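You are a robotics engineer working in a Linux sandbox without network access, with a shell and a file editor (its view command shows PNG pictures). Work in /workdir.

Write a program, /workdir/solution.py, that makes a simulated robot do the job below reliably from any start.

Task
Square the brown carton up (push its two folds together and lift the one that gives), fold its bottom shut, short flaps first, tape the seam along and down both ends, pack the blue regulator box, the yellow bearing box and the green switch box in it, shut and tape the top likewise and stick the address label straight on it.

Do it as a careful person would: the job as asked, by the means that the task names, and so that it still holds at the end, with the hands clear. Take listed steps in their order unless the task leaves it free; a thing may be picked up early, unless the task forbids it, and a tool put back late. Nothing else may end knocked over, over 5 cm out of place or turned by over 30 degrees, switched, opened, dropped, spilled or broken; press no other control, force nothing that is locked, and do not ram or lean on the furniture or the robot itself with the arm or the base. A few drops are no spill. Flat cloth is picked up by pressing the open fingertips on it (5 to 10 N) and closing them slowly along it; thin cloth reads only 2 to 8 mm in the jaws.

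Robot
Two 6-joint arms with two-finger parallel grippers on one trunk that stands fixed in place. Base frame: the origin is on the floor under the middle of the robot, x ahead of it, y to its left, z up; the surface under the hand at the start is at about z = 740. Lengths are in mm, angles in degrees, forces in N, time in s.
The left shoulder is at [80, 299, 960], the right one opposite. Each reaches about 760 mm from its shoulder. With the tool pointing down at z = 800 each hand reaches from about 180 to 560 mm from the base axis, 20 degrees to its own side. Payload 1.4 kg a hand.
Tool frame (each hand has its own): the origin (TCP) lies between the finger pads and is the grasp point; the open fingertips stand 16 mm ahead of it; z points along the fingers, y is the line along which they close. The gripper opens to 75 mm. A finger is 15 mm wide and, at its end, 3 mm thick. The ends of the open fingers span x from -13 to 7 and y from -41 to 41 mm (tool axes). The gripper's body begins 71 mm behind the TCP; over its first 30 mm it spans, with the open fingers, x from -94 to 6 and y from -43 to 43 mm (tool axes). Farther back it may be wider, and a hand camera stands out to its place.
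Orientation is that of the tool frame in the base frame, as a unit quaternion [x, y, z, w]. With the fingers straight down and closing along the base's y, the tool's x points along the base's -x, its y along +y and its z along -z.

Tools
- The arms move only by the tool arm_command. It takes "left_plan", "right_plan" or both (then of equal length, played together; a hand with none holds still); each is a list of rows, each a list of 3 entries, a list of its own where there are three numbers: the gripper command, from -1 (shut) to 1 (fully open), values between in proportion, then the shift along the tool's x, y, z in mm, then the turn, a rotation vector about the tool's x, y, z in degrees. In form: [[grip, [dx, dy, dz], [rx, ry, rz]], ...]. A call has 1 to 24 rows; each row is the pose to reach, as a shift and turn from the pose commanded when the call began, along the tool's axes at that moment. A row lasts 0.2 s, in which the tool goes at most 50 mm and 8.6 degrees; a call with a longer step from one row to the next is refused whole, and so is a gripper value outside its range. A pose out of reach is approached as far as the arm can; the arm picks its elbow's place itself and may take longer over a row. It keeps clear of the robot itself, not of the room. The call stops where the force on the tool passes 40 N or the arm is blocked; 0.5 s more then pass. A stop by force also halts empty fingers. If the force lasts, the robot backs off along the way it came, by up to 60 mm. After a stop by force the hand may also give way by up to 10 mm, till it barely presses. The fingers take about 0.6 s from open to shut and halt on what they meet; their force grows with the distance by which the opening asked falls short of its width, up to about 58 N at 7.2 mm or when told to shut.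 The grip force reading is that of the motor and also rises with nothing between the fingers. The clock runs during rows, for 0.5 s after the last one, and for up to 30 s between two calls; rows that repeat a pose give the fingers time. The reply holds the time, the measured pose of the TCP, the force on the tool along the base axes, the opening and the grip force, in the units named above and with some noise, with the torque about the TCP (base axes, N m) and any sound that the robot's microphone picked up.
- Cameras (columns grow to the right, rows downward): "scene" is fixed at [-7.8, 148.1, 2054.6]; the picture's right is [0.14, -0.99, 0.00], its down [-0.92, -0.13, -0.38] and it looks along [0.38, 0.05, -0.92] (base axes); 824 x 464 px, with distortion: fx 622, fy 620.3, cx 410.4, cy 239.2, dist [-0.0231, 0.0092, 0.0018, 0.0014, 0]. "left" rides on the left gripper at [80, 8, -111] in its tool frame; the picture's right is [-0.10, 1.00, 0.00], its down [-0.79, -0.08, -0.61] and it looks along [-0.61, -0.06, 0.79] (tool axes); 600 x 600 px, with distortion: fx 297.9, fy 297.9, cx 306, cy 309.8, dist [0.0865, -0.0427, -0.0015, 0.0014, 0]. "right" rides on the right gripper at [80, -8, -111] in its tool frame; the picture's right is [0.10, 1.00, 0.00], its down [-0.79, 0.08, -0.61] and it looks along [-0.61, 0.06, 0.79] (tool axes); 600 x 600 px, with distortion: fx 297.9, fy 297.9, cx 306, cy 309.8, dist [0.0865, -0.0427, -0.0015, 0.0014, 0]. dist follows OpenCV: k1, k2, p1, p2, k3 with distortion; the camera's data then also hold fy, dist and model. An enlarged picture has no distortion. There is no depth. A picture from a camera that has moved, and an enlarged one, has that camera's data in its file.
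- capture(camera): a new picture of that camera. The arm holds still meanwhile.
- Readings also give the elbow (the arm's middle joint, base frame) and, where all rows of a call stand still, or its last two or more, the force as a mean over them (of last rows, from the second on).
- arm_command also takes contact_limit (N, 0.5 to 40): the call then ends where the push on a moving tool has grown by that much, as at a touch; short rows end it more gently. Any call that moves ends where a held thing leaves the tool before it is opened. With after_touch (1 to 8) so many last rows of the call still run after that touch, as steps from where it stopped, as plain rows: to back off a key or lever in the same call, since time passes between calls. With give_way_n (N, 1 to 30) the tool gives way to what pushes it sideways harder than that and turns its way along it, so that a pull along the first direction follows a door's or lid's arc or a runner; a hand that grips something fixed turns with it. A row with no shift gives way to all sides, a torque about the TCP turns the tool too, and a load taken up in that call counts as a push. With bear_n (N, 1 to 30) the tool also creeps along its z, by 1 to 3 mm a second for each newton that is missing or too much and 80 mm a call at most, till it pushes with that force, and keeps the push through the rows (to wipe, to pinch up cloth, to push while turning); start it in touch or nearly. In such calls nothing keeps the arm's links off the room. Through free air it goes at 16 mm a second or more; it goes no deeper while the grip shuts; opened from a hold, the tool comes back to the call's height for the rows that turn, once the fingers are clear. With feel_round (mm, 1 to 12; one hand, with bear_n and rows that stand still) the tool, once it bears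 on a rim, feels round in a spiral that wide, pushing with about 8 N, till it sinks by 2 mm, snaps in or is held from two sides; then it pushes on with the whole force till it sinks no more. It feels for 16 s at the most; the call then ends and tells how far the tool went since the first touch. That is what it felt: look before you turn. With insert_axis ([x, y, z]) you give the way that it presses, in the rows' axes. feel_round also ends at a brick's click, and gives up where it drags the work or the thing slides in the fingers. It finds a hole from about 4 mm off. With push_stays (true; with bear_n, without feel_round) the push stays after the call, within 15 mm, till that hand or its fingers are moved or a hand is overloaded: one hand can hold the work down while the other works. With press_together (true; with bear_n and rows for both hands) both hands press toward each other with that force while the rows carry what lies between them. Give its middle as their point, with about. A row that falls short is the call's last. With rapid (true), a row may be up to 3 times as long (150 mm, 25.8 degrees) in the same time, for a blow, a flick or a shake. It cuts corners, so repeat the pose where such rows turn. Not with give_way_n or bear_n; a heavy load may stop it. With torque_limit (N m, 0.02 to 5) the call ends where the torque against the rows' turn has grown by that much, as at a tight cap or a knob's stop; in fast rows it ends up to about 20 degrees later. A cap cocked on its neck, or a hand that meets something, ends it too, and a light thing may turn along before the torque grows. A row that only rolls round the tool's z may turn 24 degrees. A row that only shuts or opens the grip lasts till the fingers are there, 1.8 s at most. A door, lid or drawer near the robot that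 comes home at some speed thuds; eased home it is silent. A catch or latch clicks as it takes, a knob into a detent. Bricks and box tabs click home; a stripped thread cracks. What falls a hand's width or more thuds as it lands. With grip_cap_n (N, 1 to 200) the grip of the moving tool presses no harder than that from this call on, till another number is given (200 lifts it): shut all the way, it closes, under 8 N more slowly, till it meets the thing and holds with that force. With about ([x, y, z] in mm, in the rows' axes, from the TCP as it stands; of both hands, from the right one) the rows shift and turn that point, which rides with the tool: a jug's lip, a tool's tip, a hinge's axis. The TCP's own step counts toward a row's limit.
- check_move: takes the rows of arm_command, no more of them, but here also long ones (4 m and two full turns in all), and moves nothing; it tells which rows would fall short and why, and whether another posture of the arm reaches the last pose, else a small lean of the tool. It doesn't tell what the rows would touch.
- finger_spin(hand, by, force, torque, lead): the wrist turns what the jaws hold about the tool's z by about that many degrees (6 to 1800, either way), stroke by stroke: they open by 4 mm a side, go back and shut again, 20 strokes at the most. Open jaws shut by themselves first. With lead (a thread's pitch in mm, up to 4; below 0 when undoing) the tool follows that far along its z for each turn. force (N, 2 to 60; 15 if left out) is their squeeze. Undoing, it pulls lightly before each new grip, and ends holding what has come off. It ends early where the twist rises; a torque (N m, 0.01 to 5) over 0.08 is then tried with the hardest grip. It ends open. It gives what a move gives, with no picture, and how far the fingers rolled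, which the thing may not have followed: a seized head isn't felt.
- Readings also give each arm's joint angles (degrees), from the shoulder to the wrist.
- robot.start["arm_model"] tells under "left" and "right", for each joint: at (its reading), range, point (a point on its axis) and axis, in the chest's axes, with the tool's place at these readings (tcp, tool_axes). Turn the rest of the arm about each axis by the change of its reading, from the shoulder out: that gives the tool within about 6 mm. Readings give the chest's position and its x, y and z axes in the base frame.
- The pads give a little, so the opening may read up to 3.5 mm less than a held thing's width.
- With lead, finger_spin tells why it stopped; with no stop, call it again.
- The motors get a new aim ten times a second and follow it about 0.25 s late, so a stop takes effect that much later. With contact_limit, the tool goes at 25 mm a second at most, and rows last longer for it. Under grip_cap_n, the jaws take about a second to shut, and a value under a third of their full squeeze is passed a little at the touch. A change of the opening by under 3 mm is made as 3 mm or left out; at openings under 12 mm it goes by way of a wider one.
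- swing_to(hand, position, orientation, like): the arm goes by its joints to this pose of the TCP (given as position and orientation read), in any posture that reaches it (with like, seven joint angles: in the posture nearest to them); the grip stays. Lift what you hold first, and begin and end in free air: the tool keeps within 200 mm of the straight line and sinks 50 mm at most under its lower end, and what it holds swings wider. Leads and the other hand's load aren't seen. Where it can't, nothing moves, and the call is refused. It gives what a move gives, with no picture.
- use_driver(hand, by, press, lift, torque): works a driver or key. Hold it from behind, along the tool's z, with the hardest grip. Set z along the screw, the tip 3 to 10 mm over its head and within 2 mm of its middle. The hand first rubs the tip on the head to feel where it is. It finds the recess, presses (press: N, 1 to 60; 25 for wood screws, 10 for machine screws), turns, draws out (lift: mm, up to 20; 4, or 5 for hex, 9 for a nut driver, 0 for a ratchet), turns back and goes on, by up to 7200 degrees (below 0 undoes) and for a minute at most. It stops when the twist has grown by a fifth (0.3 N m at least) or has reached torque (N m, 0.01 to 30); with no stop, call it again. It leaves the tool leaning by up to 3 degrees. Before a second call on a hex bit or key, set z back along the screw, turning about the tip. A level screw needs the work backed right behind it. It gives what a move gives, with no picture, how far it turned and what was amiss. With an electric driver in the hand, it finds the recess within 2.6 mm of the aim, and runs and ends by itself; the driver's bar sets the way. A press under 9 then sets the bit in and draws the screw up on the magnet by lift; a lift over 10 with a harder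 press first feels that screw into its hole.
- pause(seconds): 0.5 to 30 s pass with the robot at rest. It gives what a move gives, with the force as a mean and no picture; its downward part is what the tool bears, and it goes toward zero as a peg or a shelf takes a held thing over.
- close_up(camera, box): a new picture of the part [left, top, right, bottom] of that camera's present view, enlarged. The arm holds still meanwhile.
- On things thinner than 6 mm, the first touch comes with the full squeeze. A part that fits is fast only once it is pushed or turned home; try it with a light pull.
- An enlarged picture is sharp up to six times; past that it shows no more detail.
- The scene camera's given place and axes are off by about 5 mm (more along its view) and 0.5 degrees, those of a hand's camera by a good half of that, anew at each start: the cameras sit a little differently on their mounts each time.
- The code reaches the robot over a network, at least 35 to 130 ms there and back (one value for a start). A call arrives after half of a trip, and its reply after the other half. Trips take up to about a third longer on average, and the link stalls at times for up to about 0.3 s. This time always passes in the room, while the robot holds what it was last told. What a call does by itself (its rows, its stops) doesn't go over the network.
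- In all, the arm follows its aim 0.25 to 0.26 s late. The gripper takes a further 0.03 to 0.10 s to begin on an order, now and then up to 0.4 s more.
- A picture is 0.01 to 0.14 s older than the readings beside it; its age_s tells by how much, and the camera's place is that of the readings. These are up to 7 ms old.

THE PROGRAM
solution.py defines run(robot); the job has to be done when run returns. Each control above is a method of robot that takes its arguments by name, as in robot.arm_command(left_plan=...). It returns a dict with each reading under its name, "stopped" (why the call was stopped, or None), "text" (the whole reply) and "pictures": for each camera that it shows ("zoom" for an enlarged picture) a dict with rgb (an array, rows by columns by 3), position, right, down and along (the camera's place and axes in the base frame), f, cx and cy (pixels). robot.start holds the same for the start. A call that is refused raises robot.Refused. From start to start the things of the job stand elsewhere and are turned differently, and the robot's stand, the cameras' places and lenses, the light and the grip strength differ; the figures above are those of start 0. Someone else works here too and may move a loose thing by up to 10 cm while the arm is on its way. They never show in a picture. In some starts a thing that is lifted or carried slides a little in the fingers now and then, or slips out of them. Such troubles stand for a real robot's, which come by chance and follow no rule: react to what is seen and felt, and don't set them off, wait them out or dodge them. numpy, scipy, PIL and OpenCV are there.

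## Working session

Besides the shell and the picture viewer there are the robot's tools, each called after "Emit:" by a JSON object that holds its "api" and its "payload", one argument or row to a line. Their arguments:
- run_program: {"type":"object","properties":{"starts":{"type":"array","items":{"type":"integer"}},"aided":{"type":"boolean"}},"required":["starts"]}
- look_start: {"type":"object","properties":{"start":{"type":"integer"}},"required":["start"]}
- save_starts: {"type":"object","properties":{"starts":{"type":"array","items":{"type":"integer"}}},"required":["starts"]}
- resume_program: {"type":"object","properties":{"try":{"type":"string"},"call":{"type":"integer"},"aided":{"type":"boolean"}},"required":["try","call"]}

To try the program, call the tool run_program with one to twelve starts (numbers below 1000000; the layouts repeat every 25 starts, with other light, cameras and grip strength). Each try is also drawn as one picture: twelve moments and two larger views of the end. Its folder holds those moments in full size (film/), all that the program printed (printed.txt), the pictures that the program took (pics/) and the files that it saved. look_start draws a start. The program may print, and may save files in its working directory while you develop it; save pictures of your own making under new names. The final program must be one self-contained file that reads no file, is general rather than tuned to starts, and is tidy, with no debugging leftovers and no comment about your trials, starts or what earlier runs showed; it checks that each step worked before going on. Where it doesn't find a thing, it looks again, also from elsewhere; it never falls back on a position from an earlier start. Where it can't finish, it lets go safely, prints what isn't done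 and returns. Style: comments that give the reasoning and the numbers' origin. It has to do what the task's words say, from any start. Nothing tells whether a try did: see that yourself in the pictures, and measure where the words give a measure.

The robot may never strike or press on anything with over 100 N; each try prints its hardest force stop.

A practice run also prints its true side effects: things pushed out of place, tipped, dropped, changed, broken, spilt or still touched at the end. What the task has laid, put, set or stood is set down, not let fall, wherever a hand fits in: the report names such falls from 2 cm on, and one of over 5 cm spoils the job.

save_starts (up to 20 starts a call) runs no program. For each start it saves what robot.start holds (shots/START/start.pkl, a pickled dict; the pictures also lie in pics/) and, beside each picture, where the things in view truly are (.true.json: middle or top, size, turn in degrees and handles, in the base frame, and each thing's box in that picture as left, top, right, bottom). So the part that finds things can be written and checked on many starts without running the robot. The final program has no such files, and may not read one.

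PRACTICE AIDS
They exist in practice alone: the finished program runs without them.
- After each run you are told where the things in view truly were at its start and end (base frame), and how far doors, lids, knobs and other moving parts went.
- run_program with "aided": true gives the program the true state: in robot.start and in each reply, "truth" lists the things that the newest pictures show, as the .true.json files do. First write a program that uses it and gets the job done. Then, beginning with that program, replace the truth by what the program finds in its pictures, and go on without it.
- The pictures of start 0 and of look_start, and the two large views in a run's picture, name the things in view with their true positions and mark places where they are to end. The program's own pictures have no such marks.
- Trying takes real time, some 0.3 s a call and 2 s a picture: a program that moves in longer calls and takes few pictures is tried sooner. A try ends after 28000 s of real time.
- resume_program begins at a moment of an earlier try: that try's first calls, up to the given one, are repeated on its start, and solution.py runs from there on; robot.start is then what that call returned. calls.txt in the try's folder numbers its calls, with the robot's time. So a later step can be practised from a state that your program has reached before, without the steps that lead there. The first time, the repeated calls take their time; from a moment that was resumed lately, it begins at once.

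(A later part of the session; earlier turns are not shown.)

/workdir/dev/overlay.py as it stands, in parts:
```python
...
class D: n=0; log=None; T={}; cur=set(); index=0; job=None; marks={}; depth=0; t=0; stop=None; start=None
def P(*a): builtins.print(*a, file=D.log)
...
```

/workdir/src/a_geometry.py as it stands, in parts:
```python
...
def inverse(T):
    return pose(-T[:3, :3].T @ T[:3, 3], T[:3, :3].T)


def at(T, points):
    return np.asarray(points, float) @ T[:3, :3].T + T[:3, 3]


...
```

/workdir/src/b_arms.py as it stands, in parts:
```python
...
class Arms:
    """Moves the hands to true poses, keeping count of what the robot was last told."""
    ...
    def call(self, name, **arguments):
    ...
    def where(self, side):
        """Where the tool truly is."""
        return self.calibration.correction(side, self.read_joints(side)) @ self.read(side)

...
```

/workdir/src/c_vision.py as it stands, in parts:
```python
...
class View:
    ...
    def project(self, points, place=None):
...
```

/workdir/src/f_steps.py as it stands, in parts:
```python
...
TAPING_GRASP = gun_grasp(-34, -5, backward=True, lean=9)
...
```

```bash
cd /workdir && cat src/e_job.py src/d_things.py
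```

```text
# ---------------------------------------------------------------------------- looking, and starting over

class Unfinished(Exception):
    """A step has failed too often for the job to go on."""


class Job:
    """What is known about the things, with the means to look at them and to repeat a step."""

    def __init__(self, robot):
        self.arms = Arms(robot, Calibration())
        self.scene = View("scene", robot.start["pictures"]["scene"], self.arms)
        self.carton, self.gun, self.label = FlatCarton(), Gun(), Label()
        self.gun_home = None
        self.boxes = [Box("blue regulator box", (75, 55, 40)), Box("yellow bearing box", (52, 52, 30)),
                      Box("green switch box", (70, 40, 34))]
        self.held = both(lambda side: None)  # a thing, and the tool's pose in that thing's frame
        self.expected = []  # what the carton may have become since the last look
        self.seen, self.seen_after = [], None  # the last pictures; the move before the last look

    def do(self, step, *arguments, tries=4):
        """Call a step till it returns True. It does so only when it sees its aim reached."""
        for _ in range(tries + 1):
            try:
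                if step(self, *arguments):
                    return
            except Setback as setback:
                print(f"{step.__name__}: {setback}")
                self.recover()
        raise Unfinished(step.__name__)

    def picture(self, camera):
        return View(camera, self.arms.call("capture", camera=camera)["pictures"][camera], self.arms)

    def views(self, thing, radius=100):
        """Pictures from each camera that faces the thing's surroundings; the far one enlarges."""
        T, half = thing.block()
        pixels = self.scene.project(at(T, cuboid(0, 2 * (half + (radius, radius, 0))).reshape(-1, 3)))
        size = self.scene.rgb.shape[1::-1]
        box = np.clip([np.fmin.reduce(pixels), np.fmax.reduce(pixels)], 0, size)
        views = []
        if (box[1] - box[0]).min() > 40:
            reply = self.arms.call("close_up", camera="scene", box=box.astype(int).ravel().tolist())
            views.append(View("scene", reply["pictures"]["zoom"], self.arms))
        for side in SIDES:
            ray = at(inverse(self.arms.where(side)), T[:3, 3]) - HAND_CAMERA
            if unit(ray) @ SIGHT > cosd(40) and norm(ray) < 750 and not self.held[side]:
                views.append(self.picture(side))
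        for view in views if thing.name != "carton" else ():
            view.hide_behind(*self.arms.blocks["carton"], T[2, 3] + half[2] + 10)
        self.seen = views
        return views

    def sight(self, *things, radius=130, turn=40):
        """Which of these is seen with the hands where they are, now with its values; or None."""
        views = self.views(things[0], radius)
        if not views:
            return None
        support, values, thing = locate(things, views, radius, turn)
        if support < thing.enough:
            return None
        thing.values = values
        self.arms.blocks[thing.name] = thing.block()
        return thing

    def find(self, *things, radius=130, turn=40):
        """Like `sight`, but if need be a free hand goes to look: there, nearer, farther and aside."""
        centre = things[0].block()[0][:3, 3]
        free = [side for side in SIDES if not self.held[side]]
        side = max(free, key=lambda side: SIGN[side] * centre[1])
        thing = self.sight(*things, radius=radius, turn=turn)
        for shift, swing in ((0, 0), (-120, 0), (120, 0), (0, 40), (0, -40)):
            if thing is None:
                self.arms.travel(**{side: viewpoint(side, centre + shift * X, swing)})
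                thing = self.sight(*things, radius=radius + 60, turn=turn)
        if thing is None:
            raise Setback(f"the {things[0].name} is not to be seen")
        return thing

    def expect(self, *cartons):
        """Say what an action will make of the carton. The next look tells whether it did."""
        self.expected = list(cartons)
        self.arms.blocks["expected"] = cartons[0].block()

    def look(self):
        """The carton, as seen with the hands out of the way."""
        self.arms.rest()
        if self.seen_after != self.arms.moves:
            self.carton = self.find(*self.expected, self.carton)
            self.expected, self.seen_after = [], self.arms.moves
            self.arms.blocks.pop("expected", None)
        return self.carton

    def confirm(self, thing):
        """A glance just before the touch, since a thing may be moved while the arm is on its way."""
        before = thing.values
        if self.sight(thing) and norm(thing.values[:2] - before[:2]) > 15:
            raise Setback(f"the {thing.name} has been moved")
        thing.values = before

    def take(self, side, thing, grasp):
        self.held[side] = thing, grasp
        self.arms.carried[side] = moved_balls(inverse(grasp), thing.balls)
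        self.arms.blocks.pop(thing.name, None)

    def let_go(self, side, opening):
        """Open the jaws; what they held is taken to lie where the hand has brought it."""
        thing, grasp = self.held[side]
        T = self.arms.where(side) @ inverse(grasp)
        thing.values = np.array([*T[:2, 3], yaw_of(T)])
        self.held[side], self.arms.carried[side] = None, np.zeros((0, 4))
        self.arms.blocks[thing.name] = thing.block()
        self.arms.fingers(side, opening)

    def back_off(self, side):
        """Take one hand out of whatever it touches, along its fingers and then upward."""
        arms = self.arms
        if self.held[side] and arms.opening(side) < self.held[side][0].width / 2:
            print(f"the {self.held[side][0].name} has slipped out of the fingers")
            self.let_go(side, 45)
        if not self.held[side] and 1 < arms.opening(side) < 20:
            arms.fingers(side, 25)
        T = arms.where(side)
        if max(gap(T, REST[side])) > 30:
            T = T if self.held[side] else T @ pose((0, 0, -30))
            arms.move(speed=80, **{side: [T, leaned(side, raised(T, 70))]})

    def recover(self):
        """Get the hands clear and empty after a setback, as far as that can be done."""
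        for action, side in itertools.product((Job.back_off, put_away), SIDES):
            for _ in range(2):
                try:
                    action(self, side)
                    break
                except Setback as setback:
                    print(f"while getting the {side} hand free: {setback}")


# ---------------------------------------------------------------------------- the things

def rectangle(x0, x1, y0, y1, z0, z1=None):
    """A face that is level along x and goes from height z0 at y0 to z1 at y1."""
    z1 = z0 if z1 is None else z1
    return [(x0, y0, z0), (x1, y0, z0), (x1, y1, z1), (x0, y1, z1)]


def cuboid(centre, size):
    square = np.array(rectangle(-1, 1, -1, 1, 1))
    sides = [np.roll(square * (1, 1, s), k, axis=1) for k in range(3) for s in (1, -1)]
    return np.array(sides) * size / 2 + centre


def face_points(faces, shares=(0.15, 0.5, 0.85)):
    weights = [((1 - u) * (1 - v), u * (1 - v), u * v, (1 - u) * v) for u in shares for v in shares]
    return (np.array(weights) @ faces).reshape(-1, 3)


# The middles of both arms' reach and of the left one's, round which things are first sought.
AHEAD, LEFT = (480, 0, 0), (480, 380, 0)


class Thing:
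    """A rigid thing on a level surface. `values` holds its x, y and yaw as last seen."""

    spacing = 8  # mm between the points on its outline
    spread = (40, 40, 20)  # how far its values may be from a guess
    enough, plenty = 0.5, 0.7  # shares of the outline that have to agree, and that end a search

    def __init__(self, name, colour, local, height, values):
        self.name, self.colour, self.local, self.height = name, colour, np.array(local), height
        self.values = np.array(values, float)

    @property
    def frame(self):
        return spot(*self.values[:3], self.height)

    def faces(self, values):
        return at(spot(*values[:3], self.height), self.local)

    def probes(self, values):
        """Points with weights: above 0 where the colour should show, below where it should not."""
        points = face_points(self.faces(values))
        return points, np.ones(len(points))

    def block(self):
        """A box round the thing, as its pose and half sizes."""
        corners = at(inverse(self.frame), self.faces(self.values)).reshape(-1, 3)
        low, high = corners.min(0), corners.max(0)
        return self.frame @ pose((low + high) / 2), (high - low) / 2


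class Box(Thing):
    spacing = 6
    enough, plenty = 0.4, 0.6  # the stickers leave little colour at the ends

    def __init__(self, name, size):
        self.size, self.width = np.array(size), size[1]
        self.balls = np.array([(0, 0, 0, norm(self.size) / 2)])
        super().__init__(name, name.split()[0], cuboid(0, self.size), TABLE + size[2] / 2, LEFT)

    def probes(self, values):
        points = face_points(self.faces(values), (0.08, 0.92))
        return points, np.ones(len(points))


class Gun(Thing):
    """The tape gun on its side: x to its nose, z up. Its red hub and handle are what is sought."""

    ROLLER = np.array([141.5, -50.5, 0])  # the pressing roller's middle; its radius is 12
    WEIGHT, MASS_CENTRE = 4.7, (20, 0, 0)
    width = 20  # of the handle
    balls = np.array([(-135, -17, 0, 22), (-95, -17, 0, 22), (-55, -17, 0, 22), (39, 9.5, 0, 60),
                      (105, -25, 0, 30), (138, -45, 0, 30)])

    def __init__(self):
        rim = [(39 + 36 * cosd(a), 9.5 + 36 * sind(a), 24) for a in np.arange(0, 390, 15)]
        hub = [[(39, 9.5, 24), *rim[i:i + 3]] for i in range(0, 24, 2)]
        handle = cuboid((-87, -17, 0), np.array([131, 20, 34]))
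        super().__init__("tape gun", "red", [*hub, *handle], TABLE + 29, AHEAD)

    def probes(self, values):
        # Without the places beside the handle and round the hub, any big red thing would do.
        red = face_points(self.local, (0.3, 0.7))
        beside = [(x, y, 0) for x in range(-150, -20, 12) for y in (-42, 8)]
        beside += [(39 + 50 * cosd(a), 9.5 + 50 * sind(a), 24) for a in range(0, 360, 12)]
        weights = np.r_[np.ones(len(red)), -np.ones(len(beside))]
        return at(spot(*values[:3], self.height), np.vstack([red, beside])), weights

    def block(self):
        return self.frame, np.array([154, 63, 29])


class Label(Thing):
    """The label, x along it. On its dark feeder, the end toward -x stands out by 30 mm."""

    LENGTH, FEEDER = 114, 75  # the feeder's height
    width, balls = 0, np.array([(0, 0, -15, 45), (40, 0, -30, 40)])  # it droops from the jaws
    enough, plenty = 0.4, 0.55  # the free end does not stand out from the table

    def __init__(self, values=AHEAD, height=TABLE + FEEDER):
        super().__init__("label", "pale", [rectangle(-57, 57, -38, 38, 0)], height, values)

    def probes(self, values):
        ring = [(x, y, 0) for x in range(-20, 71, 18) for y in (-48, 48)]
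        ring += [(70, y, 0) for y in range(-36, 37, 18)]
        inside = face_points(self.local, (0.04, 0.35, 0.65, 0.96))
        signs = np.r_[np.ones(len(inside)), -np.ones(len(ring))]
        return at(spot(*values[:3], self.height), np.vstack([inside, ring])), signs

    def block(self):
        return self.frame @ pose((14, 0, -37)), np.array([72, 60, 38])


# The carton, measured in the pictures: its creases run round 240 x 170, the board is 3 thick, the
# long walls are 102 high and the end walls 94, and all flaps are 85 long.
LONG, WIDE, FLAP = 240, 170, 85
HALF_LENGTH, HALF_WIDTH, HALF_HEIGHT = 123.5, 88, 52.5  # outside, when shut
FLAPS = ("near", "far", "left", "right")


class FlatCarton(Thing):
    """The flat carton. Its frame lies under the middle of the lower long wall, x along the tube.

    That wall ends at the left fold (y = 120); the right fold is at y = -290.
    """

    spacing = 12
    enough, plenty = 0.6, 0.8

    def __init__(self, values=AHEAD):
        faces = [rectangle(-51, 51, -290, -50, 13), rectangle(-47, 47, -50, 120, 13, 7.5)]
        for s in (1, -1):
            faces += [rectangle(51 * s, 136 * s, -287, -53, 13),
                      rectangle(47 * s, 132 * s, -47, 117, 13, 7.5),
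                      rectangle(51 * s, 136 * s, -47, 117, 3)]
        super().__init__("carton", "board", faces, TABLE, values)

    def probes(self, values):
        x, y = np.mgrid[-150:151:30, -310:141:30]
        points = np.dstack([x, y, np.full(x.shape, 10)]).reshape(-1, 3)
        inside = (abs(points[:, 0]) < 136) & (abs(points[:, 1] + 85) < 205)
        return at(spot(*values[:3]), points), np.where(inside, 1, -1)


class Carton(Thing):
    """The opened carton. Values: x, y, yaw, the angle of its corners and those of four flaps.

    Standing, its frame lies on the upper flaps as they will be when shut, y along the seam, and
    the flaps are the upper ones. Lying, it is that of the flat carton, and they are those toward
    the robot. Flap angles count from upright (0) to shut (90).
    """

    spacing = 12
    enough, plenty = 0.55, 0.75

    def __init__(self, values, lying=False, other_end=0, taped=False):
        self.name, self.colour, self.values = "carton", "board", np.array(values, float)
        self.lying, self.other_end, self.taped = lying, other_end, taped
        self.height = TABLE if lying else TABLE + HALF_HEIGHT + (HALF_HEIGHT if other_end else 136)
        # Tape makes it rigid; without it the corners are soft.
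        corners = 1 if taped or other_end else 30 if lying else 8
        self.spread = (40, 40, 20, corners) + ((1, 1, 1, 1) if taped else (20, 20, 6, 6))

    def but(self, place=None, **flaps):
        """The same carton at another x, y and yaw, or with other flap angles."""
        angles = [flaps.get(flap, self.angle(flap)) for flap in FLAPS]
        values = [*(self.values[:3] if place is None else place), self.values[3], *angles]
        return Carton(values, self.lying, self.other_end, self.taped)

    def angle(self, flap):
        return self.values[4 + FLAPS.index(flap)]

    @staticmethod
    def walls(corner):
        """Each wall's middle, the way in from it, and its half width and half height."""
        across = np.array([sind(corner), -cosd(corner), 0])
        inward = np.cross(across, Z)
        return {"near": (-across * WIDE / 2, X, LONG / 2, 51), "far": (across * WIDE / 2, -X, LONG / 2, 51),
                "left": (Y * LONG / 2, inward, WIDE / 2, 47),
                "right": (-Y * LONG / 2, -inward, WIDE / 2, 47)}

    def tube(self, values):
        """The pose of the tube's middle; z points to the working end."""
        if self.lying:
            middle = (0, -WIDE / 2 * cosd(values[3]), 3 + WIDE / 2 * sind(values[3]))
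            return spot(*values[:3]) @ pose(middle, rot(Y, -90))
        return spot(*values[:3], self.height - HALF_HEIGHT)

    def faces(self, values):
        faces = []
        for (middle, inward, half, high), angle in zip(self.walls(values[3]).values(), values[4:]):
            side = np.cross(inward, Z)
            outer, edge = middle - 2.5 * inward, (half + 2) * side
            faces.append([outer + u * edge + v * high * Z for u, v in ((-1, -1), (1, -1), (1, 1), (-1, 1))])
            for up, a in ((Z, angle), (-Z, self.other_end)):
                crease, edge = middle - 1.5 * inward + high * up, (half - 2) * side
                flap = FLAP * (sind(a) * inward + cosd(a) * up)
                faces.append([crease - edge, crease + edge, crease + edge + flap, crease - edge + flap])
        return at(self.tube(values), faces)

    def crease(self, flap):
        """The middle of an upper flap's crease, and the level way in from it."""
        middle, inward, _, high = self.walls(self.values[3])[flap]
        tube = self.tube(self.values)
        return at(tube, middle - 1.5 * inward + high * Z), tube[:3, :3] @ inward
```

Emit:
{"api": "resume_program", "payload": {
  "try": "073_start13",
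  "call": 293,
  "aided": true
}}

```text
start 13: the program ran to its end; ended at 1094 s after 283 calls; force stops 0; side effects: none; picture: runs/074_start13/film.png
truly, at the start (base frame, mm): brown carton middle [454.0, 168.0, 742.0], turned -81.0 degrees; blue regulator box middle [299.0, 330.0, 760.0], turned -7.0 degrees; brown carton inside top [410.0, 161.0, 828.0], turned -81.0 degrees; yellow bearing box middle [342.0, 458.0, 755.0], turned -66.0 degrees; green switch box middle [424.0, 339.0, 757.0], turned -6.0 degrees; address label middle [725.0, -47.0, 815.0], turned -98.0 degrees; brown carton back bottom flap middle [388.0, -15.0, 752.0], turned to 0.0 degrees (shut 90.0, open 0.0); brown carton right bottom flap middle [397.0, -49.0, 745.0], turned to -0.0 degrees (shut 90.0, open 0.0); brown carton left bottom flap middle [360.0, 188.0, 749.0], turned to 0.0 degrees (shut 90.0, open 0.0); brown carton front bottom flap middle [361.0, 153.0, 742.0], turned to 0.0 degrees (shut 90.0, open 0.0); brown carton left wall middle [449.0, 203.0, 749.0], turned to 2.0 degrees (shut 90.0, open 0.0); brown carton back wall middle [481.0, 0.0, 752.0], turned to 178.0 degrees (shut 90.0, open 0.0); brown carton right wall middle [486.0, -35.0, 745.0], turned to 2.0 degrees (shut 90.0, open 0.0); brown carton left top flap middle [537.0, 217.0, 749.0], turned to 0.0 degrees (shut 90.0, open 0.0); red tape gun middle [409.0, -246.0, 769.0], turned 5.0 degrees; brown carton front top flap middle [547.0, 182.0, 742.0], turned to 0.0 degrees (shut 90.0, open 0.0)
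truly, at the end (base frame, mm): brown carton middle [352.0, -88.0, 876.0], turned -71.0 degrees; blue regulator box middle [299.0, 330.0, 760.0], turned -7.0 degrees; brown carton inside top [434.0, -60.0, 921.0], turned -71.0 degrees; green switch box middle [424.0, 339.0, 757.0], turned -6.0 degrees; address label middle [725.0, -47.0, 815.0], turned -98.0 degrees; red tape gun middle [447.0, -467.0, 769.0], turned -89.0 degrees; brown carton right wall middle [474.0, -175.0, 876.0], turned to 89.4 degrees (shut 90.0, open 0.0); brown carton right top flap middle [474.0, -175.0, 787.0], turned to -0.0 degrees (shut 90.0, open 0.0); brown carton left wall middle [394.0, 55.0, 876.0], turned to 89.4 degrees (shut 90.0, open 0.0); brown carton right bottom flap middle [460.0, -134.0, 922.0], turned to 92.0 degrees (shut 90.0, open 0.0); brown carton left bottom flap middle [408.0, 14.0, 921.0], turned to 92.8 degrees (shut 90.0, open 0.0); orange work shirt middle [702.0, -508.0, 784.0], its own corners (two of the hem, then the upper outer ends) [[710.0, -602.0, 743.0], [683.0, -498.0, 742.0], [831.0, -589.0, 752.0], [643.0, -577.0, 741.0]], the middle of its top edge [734.0, -398.0, 744.0], 12% lying open; brown carton left top flap middle [394.0, 55.0, 787.0], turned to 0.0 degrees (shut 90.0, open 0.0); brown carton front bottom flap middle [392.0, -74.0, 927.0], turned to 90.4 degrees (shut 90.0, open 0.0); brown carton front top flap middle [352.0, -88.0, 783.0], turned to 0.9 degrees (shut 90.0, open 0.0); brown carton back bottom flap middle [475.0, -47.0, 927.0], turned to 90.3 degrees (shut 90.0, open 0.0)
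truly, parts that move: brown carton back bottom flap turns from 90 (shut) to 0 (open) degrees: 0 at the start, -13 to 90.4 on the way, 90.3 at the end; brown carton right bottom flap turns from 90 (shut) to 0 (open) degrees: -0 at the start, -0 to 150.5 on the way, 92 at the end; brown carton left bottom flap turns from 90 (shut) to 0 (open) degrees: 0 at the start, 0 to 153.3 on the way, 92.8 at the end; brown carton front bottom flap turns from 90 (shut) to 0 (open) degrees: 0 at the start, 0 to 90.5 on the way, 90.4 at the end; brown carton left wall turns from 90 (shut) to 0 (open) degrees: 2 at the start, 2 to 135 on the way, 89.4 at the end; brown carton back wall turns from 90 (shut) to 0 (open) degrees: 178 at the start, 45 to 178 on the way, 90.6 at the end; brown carton right wall turns from 90 (shut) to 0 (open) degrees: 2 at the start, 2 to 135 on the way, 89.4 at the end; brown carton left top flap turns from 90 (shut) to 0 (open) degrees: 0 at the start, 0 to 0 on the way, 0 at the end
UNFINISHED tape
```

```bash
cd /workdir && cat dev/lg.sh; W=220 N=90 dev/lg.sh 074_start13 'STEP|tape|roller|!!|rip|heard'; cat dev/overlay.py
```

```text
#!/bin/bash
# lg.sh TRY [pattern] : short logs of all starts of a try (default: no move lines)
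for d in /workdir/runs/$1_start*; do echo "== $(basename $d)"; if [ -z "$2" ]; then grep -v '^    [0-9]\|^    colour\|roller' $d/log.txt; else grep -E "$2" $d/log.txt; fi | cut -c1-${W:-190} | tail -${N:-60}; done
== 074_start13_start*


# ======================================================================= DEV OVERLAY
import pickle, glob, os, re, time, traceback, builtins
np.set_printoptions(precision=1, suppress=True, linewidth=200)
class D: n=0; log=None; T={}; cur=set(); index=0; job=None; marks={}; depth=0; t=0; stop=None; start=None
def P(*a): builtins.print(*a, file=D.log)
def print(*a):
    builtins.print(*a)
    if D.log: P('  ##', *a)
def freeze(o):
    if type(o).__name__ in ('Job','Arms','Calibration','View','Box','Gun','Label','FlatCarton','Carton'):
        if id(o) in freeze.seen: return ('ref', id(o))
        freeze.seen.add(id(o))
        d={k:v for k,v in o.__dict__.items() if k not in ('robot','maps')}
        if 'rgb' in d: d['rgb']=cv2.imencode('.png',d['rgb'],[cv2.IMWRITE_PNG_COMPRESSION,1])[1].tobytes()
        if 'reading' in d: d['reading']={k:v for k,v in d['reading'].items() if k!='pictures'}
        return ('obj', id(o), type(o).__name__, {k:freeze(v) for k,v in d.items()})
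    if isinstance(o,dict): return ('dict',{k:freeze(v) for k,v in o.items()})
    if isinstance(o,(list,tuple)): return (type(o).__name__,[freeze(v) for v in o])
    return ('raw',o)
def thaw(f,seen):
    if f[0]=='ref': return seen[f[1]]
    if f[0]=='obj':
        o=seen[f[1]]=object.__new__(globals()[f[2]]); o.__dict__.update({k:thaw(v,seen) for k,v in f[3].items()})
        if f[2]=='View': o.__dict__.setdefault('hidden',o.__dict__.get('behind_arms')); o.maps={}; o.rgb=cv2.imdecode(np.frombuffer(o.rgb,np.uint8),1)
        return o
    if f[0]=='dict': return {k:thaw(v,seen) for k,v in f[1].items()}
    if f[0] in('list','tuple'): return getattr(builtins,f[0])(thaw(v,seen) for v in f[1])
    return f[1]
def dump(o,fn): freeze.seen=set(); pickle.dump(freeze(o),open(fn,'wb'))
def load(fn): return thaw(pickle.load(open(fn,'rb')),{})
def draw(view,model,values,col=(0,0,255),im=None):
    im=view.rgb[...,::-1].copy() if im is None else im
    f=model.faces(values); a,b,sh=edge_points(f,5); on,_=outline(f,a,b,sh,view.place()[:3,3],view.focal[0]); c=f.reshape(-1,3)
    if on.any():
      for p in view.project((c[a]*(1-sh)+c[b]*sh)[on]):
        if np.isfinite(p).all(): cv2.circle(im,tuple(np.round(p*4).astype(int)),5,col,-1,cv2.LINE_AA,2)
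    return im
def strip(ims,h=400): return np.hstack([cv2.resize(i,(int(i.shape[1]*h/i.shape[0]),h),interpolation=cv2.INTER_AREA) for i in ims])
def carton_truth():
    c={k.replace('brown carton ',''):v for k,v in D.T.items() if k in D.cur and 'carton' in k}; out=''
    if 'brown carton' in c and 'back wall' in c:
        a,b=np.array(c['brown carton']['centre']),np.array(c['back wall']['centre']); out+=f"mid{(a+b)/2} "
    elif 'left wall' in c and 'right wall' in c:
        a,b=np.array(c['left wall']['centre']),np.array(c['right wall']['centre']); out+=f"mid{(a+b)/2} "
    if 'brown carton' in c: t=c['brown carton']; out+=f"front{t['centre']} tilt{t['tilt']} yaw{t['yaw']:.0f} "
    if 'inside' in c: t=c['inside']; out+=f"in{t['top']} {(t['yaw']+180)%180-90:.0f} "
    return out+' '.join(f"{''.join(w[0] for w in k.split())}={t['now']:.0f}" for k,t in sorted(c.items(),key=lambda kt:kt[0].split()[::-1]) if 'now' in t and (abs(t['now'])>1.5))
def truth_of(name):
    if name=='carton': return carton_truth()
    k={'label':'address label','tape gun':'red tape gun'}.get(name,name); t=D.T.get(k)
    return f"{t['centre']} yaw{t['yaw']:.0f} tilt{t['tilt']}{'' if k in D.cur else ' (old)'}" if t else ''
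_call=Arms.call
def call(self,name,**kw):
    try: r=_call(self,name,**kw)
    except Setback: D.n+=1; raise
    D.n+=1; D.t=r.get('t',D.t)
    if name in('arm_command','swing_to'): D.cur=set()
    for t in r.get('truth') or []: D.T[t['name']]=t; name in('capture','close_up') and D.cur.add(t['name'])
    extra=[l for l in r['text'].split('\n') if l.strip() and not re.match(r'(left|right)_|t:|chest|stops so far|(left|right) joints allow',l)]
    if extra and name in('arm_command','swing_to'): P('     !!',D.n,' / '.join(extra)[:300])
    return r
Arms.call=call
_play=Arms.play
def play(self,rows,**kw):
    import sys
    f=sys._getframe(1)
    while f.f_code.co_name in('move','travel','settle','fingers','rest','lift'): f=f.f_back
    try: _play(self,rows,**kw)
    finally:
        P(f'    {D.n} {f.f_code.co_name}:{f.f_lineno}',' | '.join(f"{k[0]} tip{at(self.where(k),FINGERTIP).round()} e{(self.read(k)[:3,3]-rows[k][-1][:3,3]).round()} r{turn_of(self.read(k)[:3,:3]@rows[k][-1][:3,:3].T).round()} F{np.round(self.reading[k+'_ft_force'])} o{self.opening(k)}" for k in rows).replace('. ',' ').replace('.]',']'))
        if D.job and isinstance((D.job.held['right'] or [0])[0],Gun) and f.f_code.co_name=='run_gun': P('         roller',f.f_locals['roller']())
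Arms.play=play
_command=Arms.command
def command(self,side,T):
    m=margin(side,T)
    if m<-1: P('     margin',side,round(m),T[:3,3],joints_for(side,T))
    return _command(self,side,T)
Arms.command=command
_locate=locate
def locate(models,views,radius,turn):
    t=time.process_time()
    dump(dict(models=list(models),views=views,radius=radius,turn=turn,truth={k:D.T[k] for k in D.cur}),f'v{D.n:04d}.pkl')
    s,v,m=_locate(models,views,radius,turn)
    P(f'  see {D.n} {type(m).__name__}{"(lying)" if getattr(m,"lying",0) else ""}#{list(models).index(m)} {"".join(w.camera[0] for w in views)} s={s:.2f} {v} ({time.process_time()-t:.1f}s) TRUE {truth_of(m.name)}')
    cv2.imwrite(f'v{D.n:04d}.jpg',strip([draw(w,m,v) for w in views]))
    return s,v,m
_fit=fit
def fit(model,guess,views,*a,**k):
    if k.get('calibrate'): dump(dict(model=model,views=views),f'cal{D.n:04d}.pkl')
    s,v=_fit(model,guess,views,*a,**k)
    if k.get('calibrate'):
        c=views[0].calibration.values; P(f'  calibrated s={s:.2f} {v}',c[:6],c[6:18],c[18:])
    return s,v
_tape_seen=tape_seen
def tape_seen(job):
    r=_tape_seen(job); P('  tape',r); return r
_colour_on=colour_on
def colour_on(*a):
    r=_colour_on(*a); P('    colour',a[1],round(float(r),2))
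    if a[1]=='board': im=a[0][0].rgb[...,::-1].copy(); [cv2.circle(im,tuple(p.astype(int)),2,(0,0,255),-1) for p in a[0][0].project(a[2]) if np.isfinite(p).all()]; cv2.imwrite(f'in{D.n:04d}.jpg',im)
    return r
def mark(job,name):
    job.arms.call('pause',seconds=.5); r=job.arms.reading
    dump(dict(job=job,index=D.index,n=D.n,T=D.T),f'mark{D.n:04d}.pkl')
    D.marks[D.n]=(r['t'],np.r_[r['left_position'],r['right_position']]); pickle.dump(D.marks,open('marks.pkl','wb'))
    P(f'STEP {D.n} t={r["t"]:.0f} [{D.index}] {name}')
class Stop(Exception): pass
def do(self,step,*arguments,tries=4):
    for k in range(tries+1):
        if D.last!=(self.arms.moves,D.index) : mark(self,f"{step.__name__} {[a for a in arguments if isinstance(a,(int,float,str))] or ''} #{k}"); D.last=(self.arms.moves,D.index)
        try:
            if step(self,*arguments): return
        except Setback as setback:
            print(f"{step.__name__}: {setback}")
            if OPT.get('strict'): raise Stop
            self.recover()
    raise Unfinished(step.__name__)
Job.do=do; D.last=None
OPT={}
def run(robot):
    D.log=open('log.txt','w',buffering=1); D.start=int(re.search(r'start(\d+)',os.getcwd()).group(1)) if re.search(r'start(\d+)',os.getcwd()) else -1
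    if robot.start['t']==0: job=Job(robot); first=0
    else:
        r=robot.start; key=np.r_[r['left_position'],r['right_position']]
        c=[(f,n) for f in sorted(glob.glob('/workdir/runs/*/marks.pkl')) for n,(t,p) in pickle.load(open(f,'rb')).items() if abs(t-r['t'])<.3 and norm(p-key)<2]
        f,n=c[-1]; st=load(f.replace('marks.pkl',f'mark{n:04d}.pkl')); job=st['job']; job.arms.robot=robot; job.arms.reading=r; first=st['index']; D.n=st['n']; D.T=st['T']; P('resumed',f,n)
        first=OPT.get('first',first)
    D.job=job; steps=[s for part in plan(job).values() for s in part]
    try:
        for D.index in range(first,len(steps)):
            if D.index>=OPT.get('until',99): mark(job,'END'); return
            job.do(*steps[D.index])
        job.arms.rest(); P('ALL DONE',D.t); job.views(job.carton)
    except Stop: P('STOPPED'); job.views(job.carton); cv2.imwrite('stop.jpg',strip([w.rgb[...,::-1] for w in job.seen]))
    except (Unfinished,Setback) as e: print('UNFINISHED',e); job.recover()
    except Exception: P(traceback.format_exc()); raisegrep: /workdir/runs/074_start13_start*/log.txt: No such file or directory
```

View /workdir/runs/074_start13/film.png

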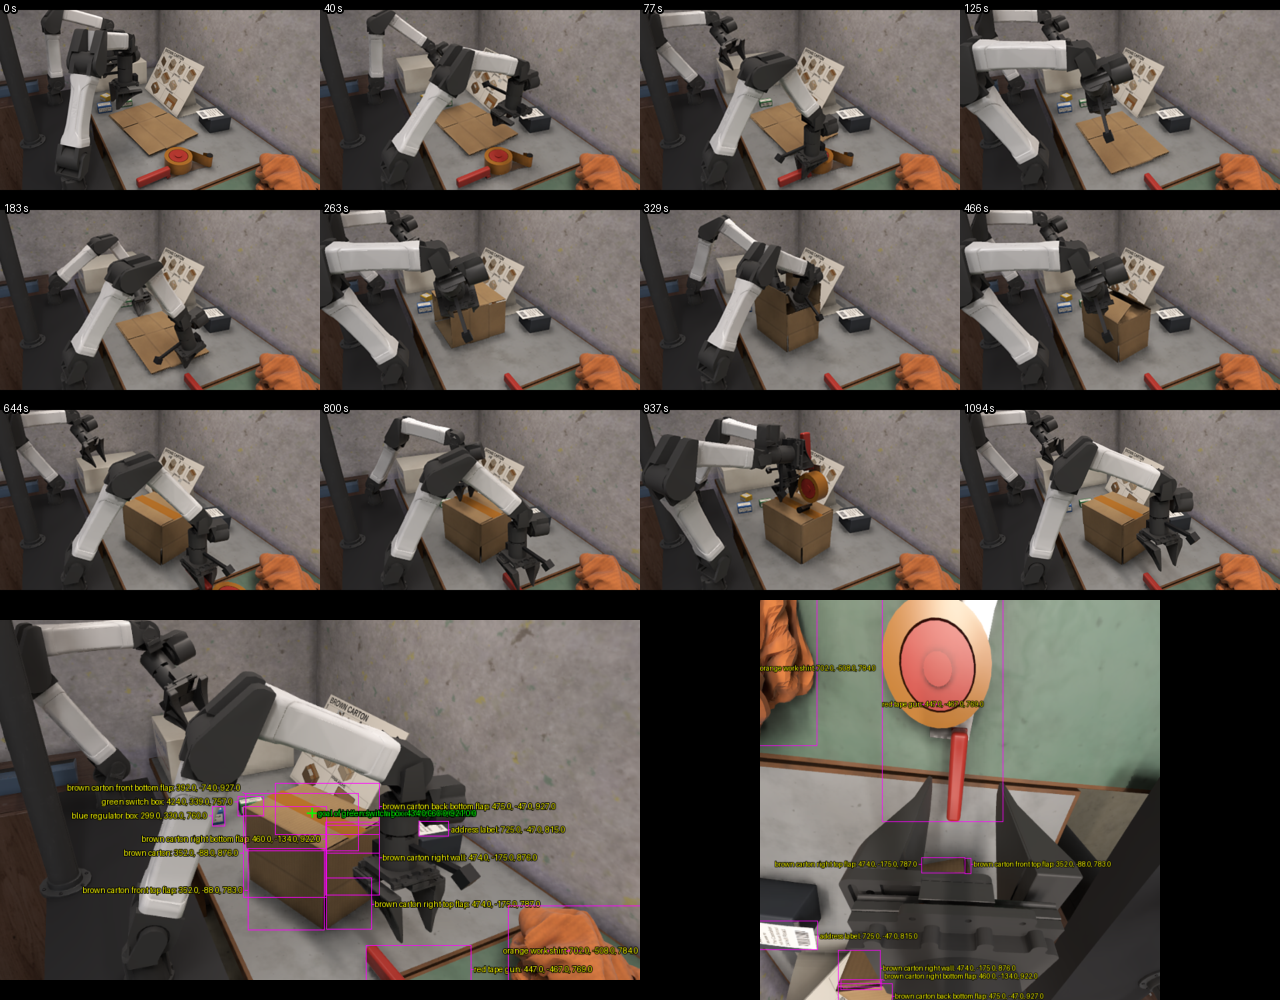

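```bash
cd /workdir && grep -nE 'STEP|tape |roller|!!|run_gun|colour' runs/074_start13/log.txt | cut -c1-200 | head -80
```

```text
2:STEP 294 t=553 [13] tape  #0
5:    colour tape 0.0
6:    colour tape 0.94
7:    colour tape 0.0
8:  tape [False, np.True_, False]
9:STEP 299 t=560 [13] move_gun  #0
25:    322 run_gun:1618 r tip[ 498 -297 1116] e[ -1  -2 -41] r[ 1  8 -1] F[ 4 -0 -1] o22.0
26:         roller [   2.8 -178.3   22. ]
27:    323 run_gun:1621 r tip[ 494 -281 1039] e[ -6  -1 -33] r[ 0  7 -0] F[ 0 -1 -1] o22.0
28:         roller [   3.2 -163.1  -56. ]
29:    324 run_gun:1622 r tip[ 489 -253 1033] e[  5 -27 -31] r[-5  4 -6] F[-2 -3 -5] o22.0
30:         roller [   3.  -130.8  -60.5]
31:    325 run_gun:1624 r tip[ 487 -250 1074] e[ 12 -39 -38] r[-8  3 -8] F[ 2 -8 -8] o22.0
32:         roller [   0.4 -128.5  -18.9]
33:    326 run_gun:1621 r tip[ 493 -277 1038] e[ -6  -1 -34] r[ 1  7 -0] F[-0  1 -1] o22.0
34:         roller [   3.7 -156.8  -55.9]
35:    327 run_gun:1622 r tip[ 489 -250 1034] e[  7 -29 -31] r[-6  4 -6] F[ 6 -7 -3] o22.0
36:         roller [   4.9 -129.9  -60.1]
37:    328 run_gun:1624 r tip[ 486 -248 1074] e[ 17 -49 -36] r[-10   1 -11] F[ 4 -8 -8] o22.0
38:         roller [  -0.5 -126.   -19.3]
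39:    329 run_gun:1629 r tip[ 487 -249 1082] e[  7 -28 -41] r[-6  5 -6] F[-0 -6 -8] o22.0
40:         roller [   0.3 -128.3  -11.5]
41:    330 run_gun:1629 r tip[ 488 -250 1089] e[  6 -23 -42] r[-5  6 -5] F[ 3 -3 -6] o22.0
42:         roller [   1.1 -129.5   -5.1]
43:    331 run_gun:1629 r tip[ 488 -250 1095] e[  4 -17 -43] r[-4  6 -4] F[ 2 -3 -8] o22.0
44:         roller [   2.2 -129.7    1.3]
45:    332 run_gun:1629 r tip[ 487 -245 1105] e[  1  -7 -42] r[-1  7 -2] F[ 0 -1 -6] o22.0
46:         roller [   2.4 -121.2   12.6]
47:     !! 333 heard: rip, rip
48:    333 run_gun:1632 r tip[ 454 -119 1120] e[ 2 -3 16] r[ 3 -3 -1] F[-2 -2  0] o22.0
49:         roller [  0.6 -45.8  12.8]
50:    334 run_gun:1637 l tip[403  16 973] e[ 2 -2 -4] r[0 0 0] F[ 7 -5  3] o56.0
51:         roller [  0.6 -45.5  13. ]
52:    335 run_gun:1638 l tip[ 288  251 1030] e[2 1 1] r[1 0 0] F[3 1 1] o56.0
53:         roller [  0.2 -44.9  13.4]
54:     !! 336 heard: rip, rip, rip
55:    336 run_gun:1639 r tip[ 422   22 1122] e[ 2 -3 19] r[ 4 -2 -1] F[-4 -6 -0] o22.0
56:         roller [ 2.7 97.8 15.1]
57:     !! 337 heard: rip, snap
58:    337 run_gun:1641 r tip[ 411   60 1097] e[ 0  0 17] r[ 4 -1  0] F[-2 -0  3] o22.0
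59:         roller [ -3.1 137.9  -9.4]
60:    338 run_gun:1643 r tip[ 451  -87 1181] e[  2   4 -36] r[-4  6  0] F[4 5 1] o22.0
61:         roller [ 6.5  2.6 76.8]
66:STEP 344 t=650 [13] tape  #1
76:STEP 359 t=674 [13] place [425, -50, 17] #1
79:    colour tape 0.0
80:    colour tape 0.94
81:    colour tape 0.0
82:  tape [False, np.True_, False]
83:STEP 365 t=685 [13] move_gun  #0
99:    388 run_gun:1618 r tip[ 509 -289 1118] e[  2  -1 -40] r[ 1  8 -0] F[ 0  0 -3] o22.0
100:         roller [   5.  -178.1   23.9]
101:    389 run_gun:1621 r tip[ 501 -274 1036] e[ -7  -1 -36] r[ 0  7 -0] F[-2 -1 -0] o22.0
102:         roller [   2.6 -162.1  -58.3]
103:    390 run_gun:1622 r tip[ 497 -245 1031] e[  6 -26 -33] r[-5  4 -6] F[ 4 -4 -4] o22.0
104:         roller [   2.8 -130.1  -62.1]
105:    391 run_gun:1624 r tip[ 494 -243 1074] e[ 12 -40 -39] r[-8  3 -9] F[  4  -7 -10] o22.0
106:         roller [  -0.  -128.2  -19.3]
107:    392 run_gun:1621 r tip[ 502 -269 1038] e[ -5  -0 -35] r[ 1  7 -0] F[-2 -0 -1] o22.0
108:         roller [   5.4 -156.1  -56.6]
109:    393 run_gun:1622 r tip[ 495 -243 1030] e[  6 -29 -34] r[-6  4 -6] F[ 2 -6 -6] o22.0
110:         roller [   2.2 -129.   -63. ]
111:    394 run_gun:1624 r tip[ 494 -241 1072] e[ 19 -50 -38] r[-10   2 -11] F[ 5 -9 -9] o22.0
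112:         roller [  -1.3 -125.2  -20.9]
113:    395 run_gun:1629 r tip[ 494 -242 1081] e[  8 -29 -43] r[-6  5 -6] F[ 2 -4 -8] o22.0
114:         roller [  -0.3 -127.6  -12.6]
115:    396 run_gun:1629 r tip[ 494 -242 1088] e[  6 -23 -44] r[-5  6 -5] F[-1 -4 -9] o22.0
116:         roller [   0.4 -128.3   -6. ]
117:    397 run_gun:1629 r tip[ 494 -243 1093] e[  3 -18 -46] r[-4  6 -4] F[ 0 -2 -7] o22.0
118:         roller [   0.7 -128.8   -0.9]
119:    398 run_gun:1629 r tip[ 494 -239 1104] e[  2  -8 -43] r[-2  7 -2] F[ 2 -0 -6] o22.0
120:         roller [   2.5 -121.7   11.5]
121:     !! 399 heard: rip, rip, rip
122:    399 run_gun:1632 r tip[ 460 -113 1119] e[ 3 -3 16] r[ 3 -3 -1] F[-2 -2  0] o22.0
123:         roller [  1.1 -46.4  12.3]
124:    400 run_gun:1637 l tip[405  22 974] e[ 2 -1 -4] r[1 0 0] F[ 7 -5  3] o56.0
125:         roller [  1.5 -45.8  12.5]
126:    401 run_gun:1638 l tip[ 289  251 1030] e[ 3 -0  1] r[ 0 -0 -0] F[ 3 -1  3] o56.0
127:         roller [  1.4 -45.4  12.5]
128:     !! 402 heard: rip, rip, rip
```

```bash
cd /workdir && for s in 1 16 13; do echo == $s; grep -nE 'roller|!!|run_gun|see .* Gun' runs/073_start$s/log.txt | cut -c1-170 | awk '/run_gun/{c++} c<=7' | tail -22; done; ls runs/074_start13/film runs/074_start13 | head -80
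```

```text
== 1
17:  see 42 Gun#0 slr s=0.88 [ 418.1 -214.1   10.8] (0.9s) TRUE [430.0, -204.0, 769.0] yaw10 tilt0
19:  see 46 Gun#0 slr s=0.89 [ 418.6 -214.4   10.6] (0.6s) TRUE [430.0, -204.0, 769.0] yaw10 tilt0
21:  see 50 Gun#0 slr s=0.84 [ 418.8 -212.9    9.5] (0.6s) TRUE [430.0, -204.0, 769.0] yaw10 tilt0
31:  see 61 Gun#0 sr s=0.67 [ 431.7 -475.3  -89.6] (1.0s) TRUE [447.0, -464.0, 769.0] yaw-89 tilt0
162:  see 264 Gun#0 s s=0.91 [ 435.3 -473.1  -89.4] (0.2s) TRUE [447.0, -464.0, 769.0] yaw-89 tilt0 (old)
174:  see 282 Gun#0 slr s=0.44 [ 431.5 -472.7  -90. ] (1.2s) TRUE [447.0, -464.0, 769.0] yaw-89 tilt0
179:    288 run_gun:1595 r tip[ 516 -286 1116] e[  2  -3 -40] r[ 1  8 -1] F[ 2 -1 -4] o21.9
180:         roller [   4.1 -180.2   22.1]
181:    289 run_gun:1596 r tip[ 509 -270 1037] e[ -5  -1 -34] r[ 0  7 -0] F[ 0 -1 -1] o21.9
182:         roller [   4.2 -163.7  -57.7]
183:    290 run_gun:1598 r tip[ 502 -242 1032] e[ 11 -32 -27] r[-6  2 -7] F[ 2 -5 -3] o21.9
184:         roller [   2.  -129.6  -60. ]
185:     !! 291 heard: rip
186:    291 run_gun:1599 r tip[ 500 -242 1070] e[ 11 -32 -41] r[-6  4 -7] F[ 2 -6 -8] o21.9
187:         roller [  -3.2 -128.6  -21.9]
188:     !! 292 heard: rip
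189:    292 run_gun:1602 r tip[ 500 -242 1078] e[  9 -27 -42] r[-5  5 -6] F[ 5 -5 -5] o21.9
190:         roller [  -2.9 -129.9  -14.1]
191:    293 run_gun:1602 r tip[ 500 -242 1084] e[  7 -23 -44] r[-4  5 -5] F[ 2 -4 -8] o21.9
192:         roller [  -2.4 -130.    -8.1]
193:    294 run_gun:1602 r tip[ 501 -242 1094] e[  6 -19 -42] r[-3  6 -5] F[ 1 -3 -6] o21.9
194:         roller [  -0.3 -130.     1.2]
== 16
19:  see 46 Gun#0 slr s=0.87 [ 551.  -188.2   11.3] (0.6s) TRUE [549.0, -196.0, 769.0] yaw10 tilt0
21:  see 50 Gun#0 slr s=0.89 [ 552.8 -186.6   11.8] (0.6s) TRUE [549.0, -196.0, 769.0] yaw10 tilt0
31:  see 61 Gun#0 sr s=0.73 [ 432.5 -476.8  -89.6] (0.4s) TRUE [422.0, -484.0, 769.0] yaw-92 tilt0
100:     !! 173 the right forearm leant on something, up to 5 N
155:  see 250 Gun#0 s s=0.65 [ 434.3 -472.8  -89.2] (0.5s) TRUE [422.0, -484.0, 769.0] yaw-92 tilt0 (old)
167:  see 268 Gun#0 slr s=0.35 [ 434.2 -468.7  -89.4] (1.3s) TRUE [422.0, -484.0, 769.0] yaw-92 tilt0
172:    274 run_gun:1595 r tip[ 516 -285 1117] e[ -3  -3 -40] r[ 1  8 -1] F[ 2 -1 -4] o22.0
173:         roller [   2.9 -179.9   22.3]
174:    275 run_gun:1596 r tip[ 510 -269 1037] e[ -8  -1 -35] r[ 1  7 -0] F[-0 -1 -1] o22.0
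175:         roller [   3.7 -163.6  -58. ]
176:    276 run_gun:1598 r tip[ 501 -237 1030] e[  5 -30 -29] r[-6  3 -6] F[ 3 -7 -5] o22.0
177:         roller [   1.1 -125.5  -61.7]
178:     !! 277 heard: rip
179:    277 run_gun:1599 r tip[ 500 -238 1070] e[  5 -30 -41] r[-6  4 -6] F[  2  -4 -10] o22.0
180:         roller [  -3.2 -125.2  -21.9]
181:     !! 278 heard: rip
182:    278 run_gun:1602 r tip[ 500 -239 1078] e[  3 -25 -42] r[-5  5 -5] F[ 2 -2 -7] o22.0
183:         roller [  -3.2 -126.1  -13.8]
184:    279 run_gun:1602 r tip[ 501 -238 1084] e[  2 -21 -43] r[-4  6 -4] F[-1 -2 -7] o22.0
185:         roller [  -2.6 -125.9   -7.1]
186:    280 run_gun:1602 r tip[ 501 -236 1096] e[  1 -15 -39] r[-2  6 -3] F[-0 -2 -6] o22.0
187:         roller [   0.4 -121.5    4.8]
== 13
17:  see 42 Gun#0 slr s=0.74 [ 398.4 -246.5    4.9] (1.4s) TRUE [409.0, -246.0, 769.0] yaw5 tilt0
19:  see 46 Gun#0 slr s=0.77 [ 399.3 -244.7    4.4] (0.5s) TRUE [409.0, -246.0, 769.0] yaw5 tilt0
21:  see 50 Gun#0 slr s=0.75 [ 395.8 -249.1    4.4] (0.5s) TRUE [409.0, -246.0, 769.0] yaw5 tilt0
31:  see 61 Gun#0 sr s=0.86 [ 430.8 -477.2  -89.8] (0.4s) TRUE [448.0, -471.0, 769.0] yaw-89 tilt0
100:     !! 173 the right forearm leant on something, up to 4 N
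155:  see 250 Gun#0 s s=0.88 [ 433.2 -473.   -91. ] (0.2s) TRUE [448.0, -471.0, 769.0] yaw-89 tilt0 (old)
167:  see 268 Gun#0 slr s=0.44 [ 432.3 -474.4  -89.8] (1.3s) TRUE [448.0, -471.0, 769.0] yaw-89 tilt0
172:    274 run_gun:1595 r tip[ 503 -289 1116] e[ -1  -2 -42] r[ 1  8 -1] F[ 6 -1 -0] o22.0
173:         roller [   2.7 -178.9   21.7]
174:    275 run_gun:1596 r tip[ 499 -274 1037] e[ -6  -2 -36] r[ 0  7 -0] F[-1 -1 -2] o22.0
175:         roller [   3.6 -163.5  -57.5]
176:    276 run_gun:1598 r tip[ 493 -244 1032] e[  8 -31 -30] r[-6  3 -7] F[ 2 -4 -5] o22.0
177:         roller [   2.3 -128.7  -60.5]
178:    277 run_gun:1599 r tip[ 490 -244 1072] e[  8 -32 -42] r[-6  5 -7] F[ 2 -5 -8] o22.0
179:         roller [  -2.9 -128.5  -19.8]
180:    278 run_gun:1602 r tip[ 491 -245 1078] e[  6 -27 -44] r[-5  5 -6] F[ 2 -3 -7] o22.0
181:         roller [  -2.  -129.2  -13.6]
182:    279 run_gun:1602 r tip[ 492 -244 1086] e[  6 -23 -44] r[-5  6 -5] F[ 2 -4 -7] o22.0
183:         roller [  -1.5 -129.7   -6.2]
184:    280 run_gun:1602 r tip[ 492 -244 1094] e[  4 -19 -43] r[-4  6 -4] F[ 0 -2 -8] o22.0
185:         roller [   0.  -129.7    1.5]
runs/074_start13:
calls.txt
film
film.png
log.txt
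mark0294.pkl
mark0299.pkl
mark0344.pkl
mark0359.pkl
mark0365.pkl
mark0410.pkl
mark0415.pkl
mark0460.pkl
mark0465.pkl
mark0510.pkl
mark0525.pkl
mark0531.pkl
marks.pkl
pics
printed.txt
solution.py
v0298.jpg
v0298.pkl
v0300.jpg
v0300.pkl
v0304.jpg
v0304.pkl
v0312.jpg
v0312.pkl
v0316.jpg
v0316.pkl
v0348.jpg
v0348.pkl
v0353.jpg
v0353.pkl
v0364.jpg
v0364.pkl
v0366.jpg
v0366.pkl
v0370.jpg
v0370.pkl
v0378.jpg
v0378.pkl
v0382.jpg
v0382.pkl
v0414.jpg
v0414.pkl
v0416.jpg
v0416.pkl
v0420.jpg
v0420.pkl
v0428.jpg
v0428.pkl
v0432.jpg
v0432.pkl
v0464.jpg
v0464.pkl
v0466.jpg
v0466.pkl
v0470.jpg
v0470.pkl
v0478.jpg
v0478.pkl
v0482.jpg
v0482.pkl
v0514.jpg
v0514.pkl
v0519.jpg
v0519.pkl
v0530.jpg
v0530.pkl
v0532.jpg
v0532.pkl
v0536.jpg
v0536.pkl
v0544.jpg
v0544.pkl
v0548.jpg
v0548.pkl
```

```bash
cd /workdir && cat dev/build.sh && cat > tmp/spy.py <<'EOF'
_play2=Arms.play
def play2(self,rows,**kw):
    import sys
    f=sys._getframe(1)
    while f.f_code.co_name in('move','travel','settle','fingers','rest','lift'): f=f.f_back
    try: _play_plain(self,rows,**kw)
    finally: pass
    if f.f_code.co_name=='run_gun':
        job=D.job; S=f.f_locals['S']; G=self.where('right')@inverse(TAPING_GRASP)
        P(f'    {D.n} {f.f_lineno} roller',f.f_locals['roller'](),'G',G[:3,3],'axes in S',(S[:3,:3].T@G[:3,:3]).round(2).tolist())
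        c=job.scene.project(at(G,np.array([(90.,-30,0)])))[0]
        r=self.call('close_up',camera='scene',box=[int(c[0]-55),int(c[1]-55),int(c[0]+55),int(c[1]+55)])
        cv2.imwrite(f'spy{D.n:04d}.jpg',r['pictures']['zoom']['rgb'][...,::-1])
        for t in r['truth']:
            if t['name'] in('red tape gun','brown carton inside') : P('      ',{k:v for k,v in t.items() if k!='box'})
        r=self.call('capture',camera='right'); cv2.imwrite(f'spyr{D.n:04d}.jpg',r['pictures']['right']['rgb'][...,::-1])
        D.k=getattr(D,'k',0)+1
        if D.k>=4: raise Stop
_play_plain=_play
Arms.play=play2
EOF
dev/build.sh 'dict(strict=1)' tmp/spy.py; grep -n "STEP" runs/074_start13/log.txt | head -3
```

```text
#!/bin/bash
# build.sh            -> final solution.py ; build.sh 'dict(until=5)' [extra.py] -> dev build
cd /workdir; cat src/[a-g]_*.py > solution.py
if [ -n "$1" ]; then cat dev/overlay.py >> solution.py; echo "OPT.update($1)" >> solution.py; [ -n "$2" ] && cat $2 >> solution.py; fi
python3 -m py_compile solution.py && python3 -m pyflakes solution.py 2>/dev/null | grep -v "imported but unused\|redefinition" | head
2:STEP 294 t=553 [13] tape  #0
9:STEP 299 t=560 [13] move_gun  #0
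66:STEP 344 t=650 [13] tape  #1
```

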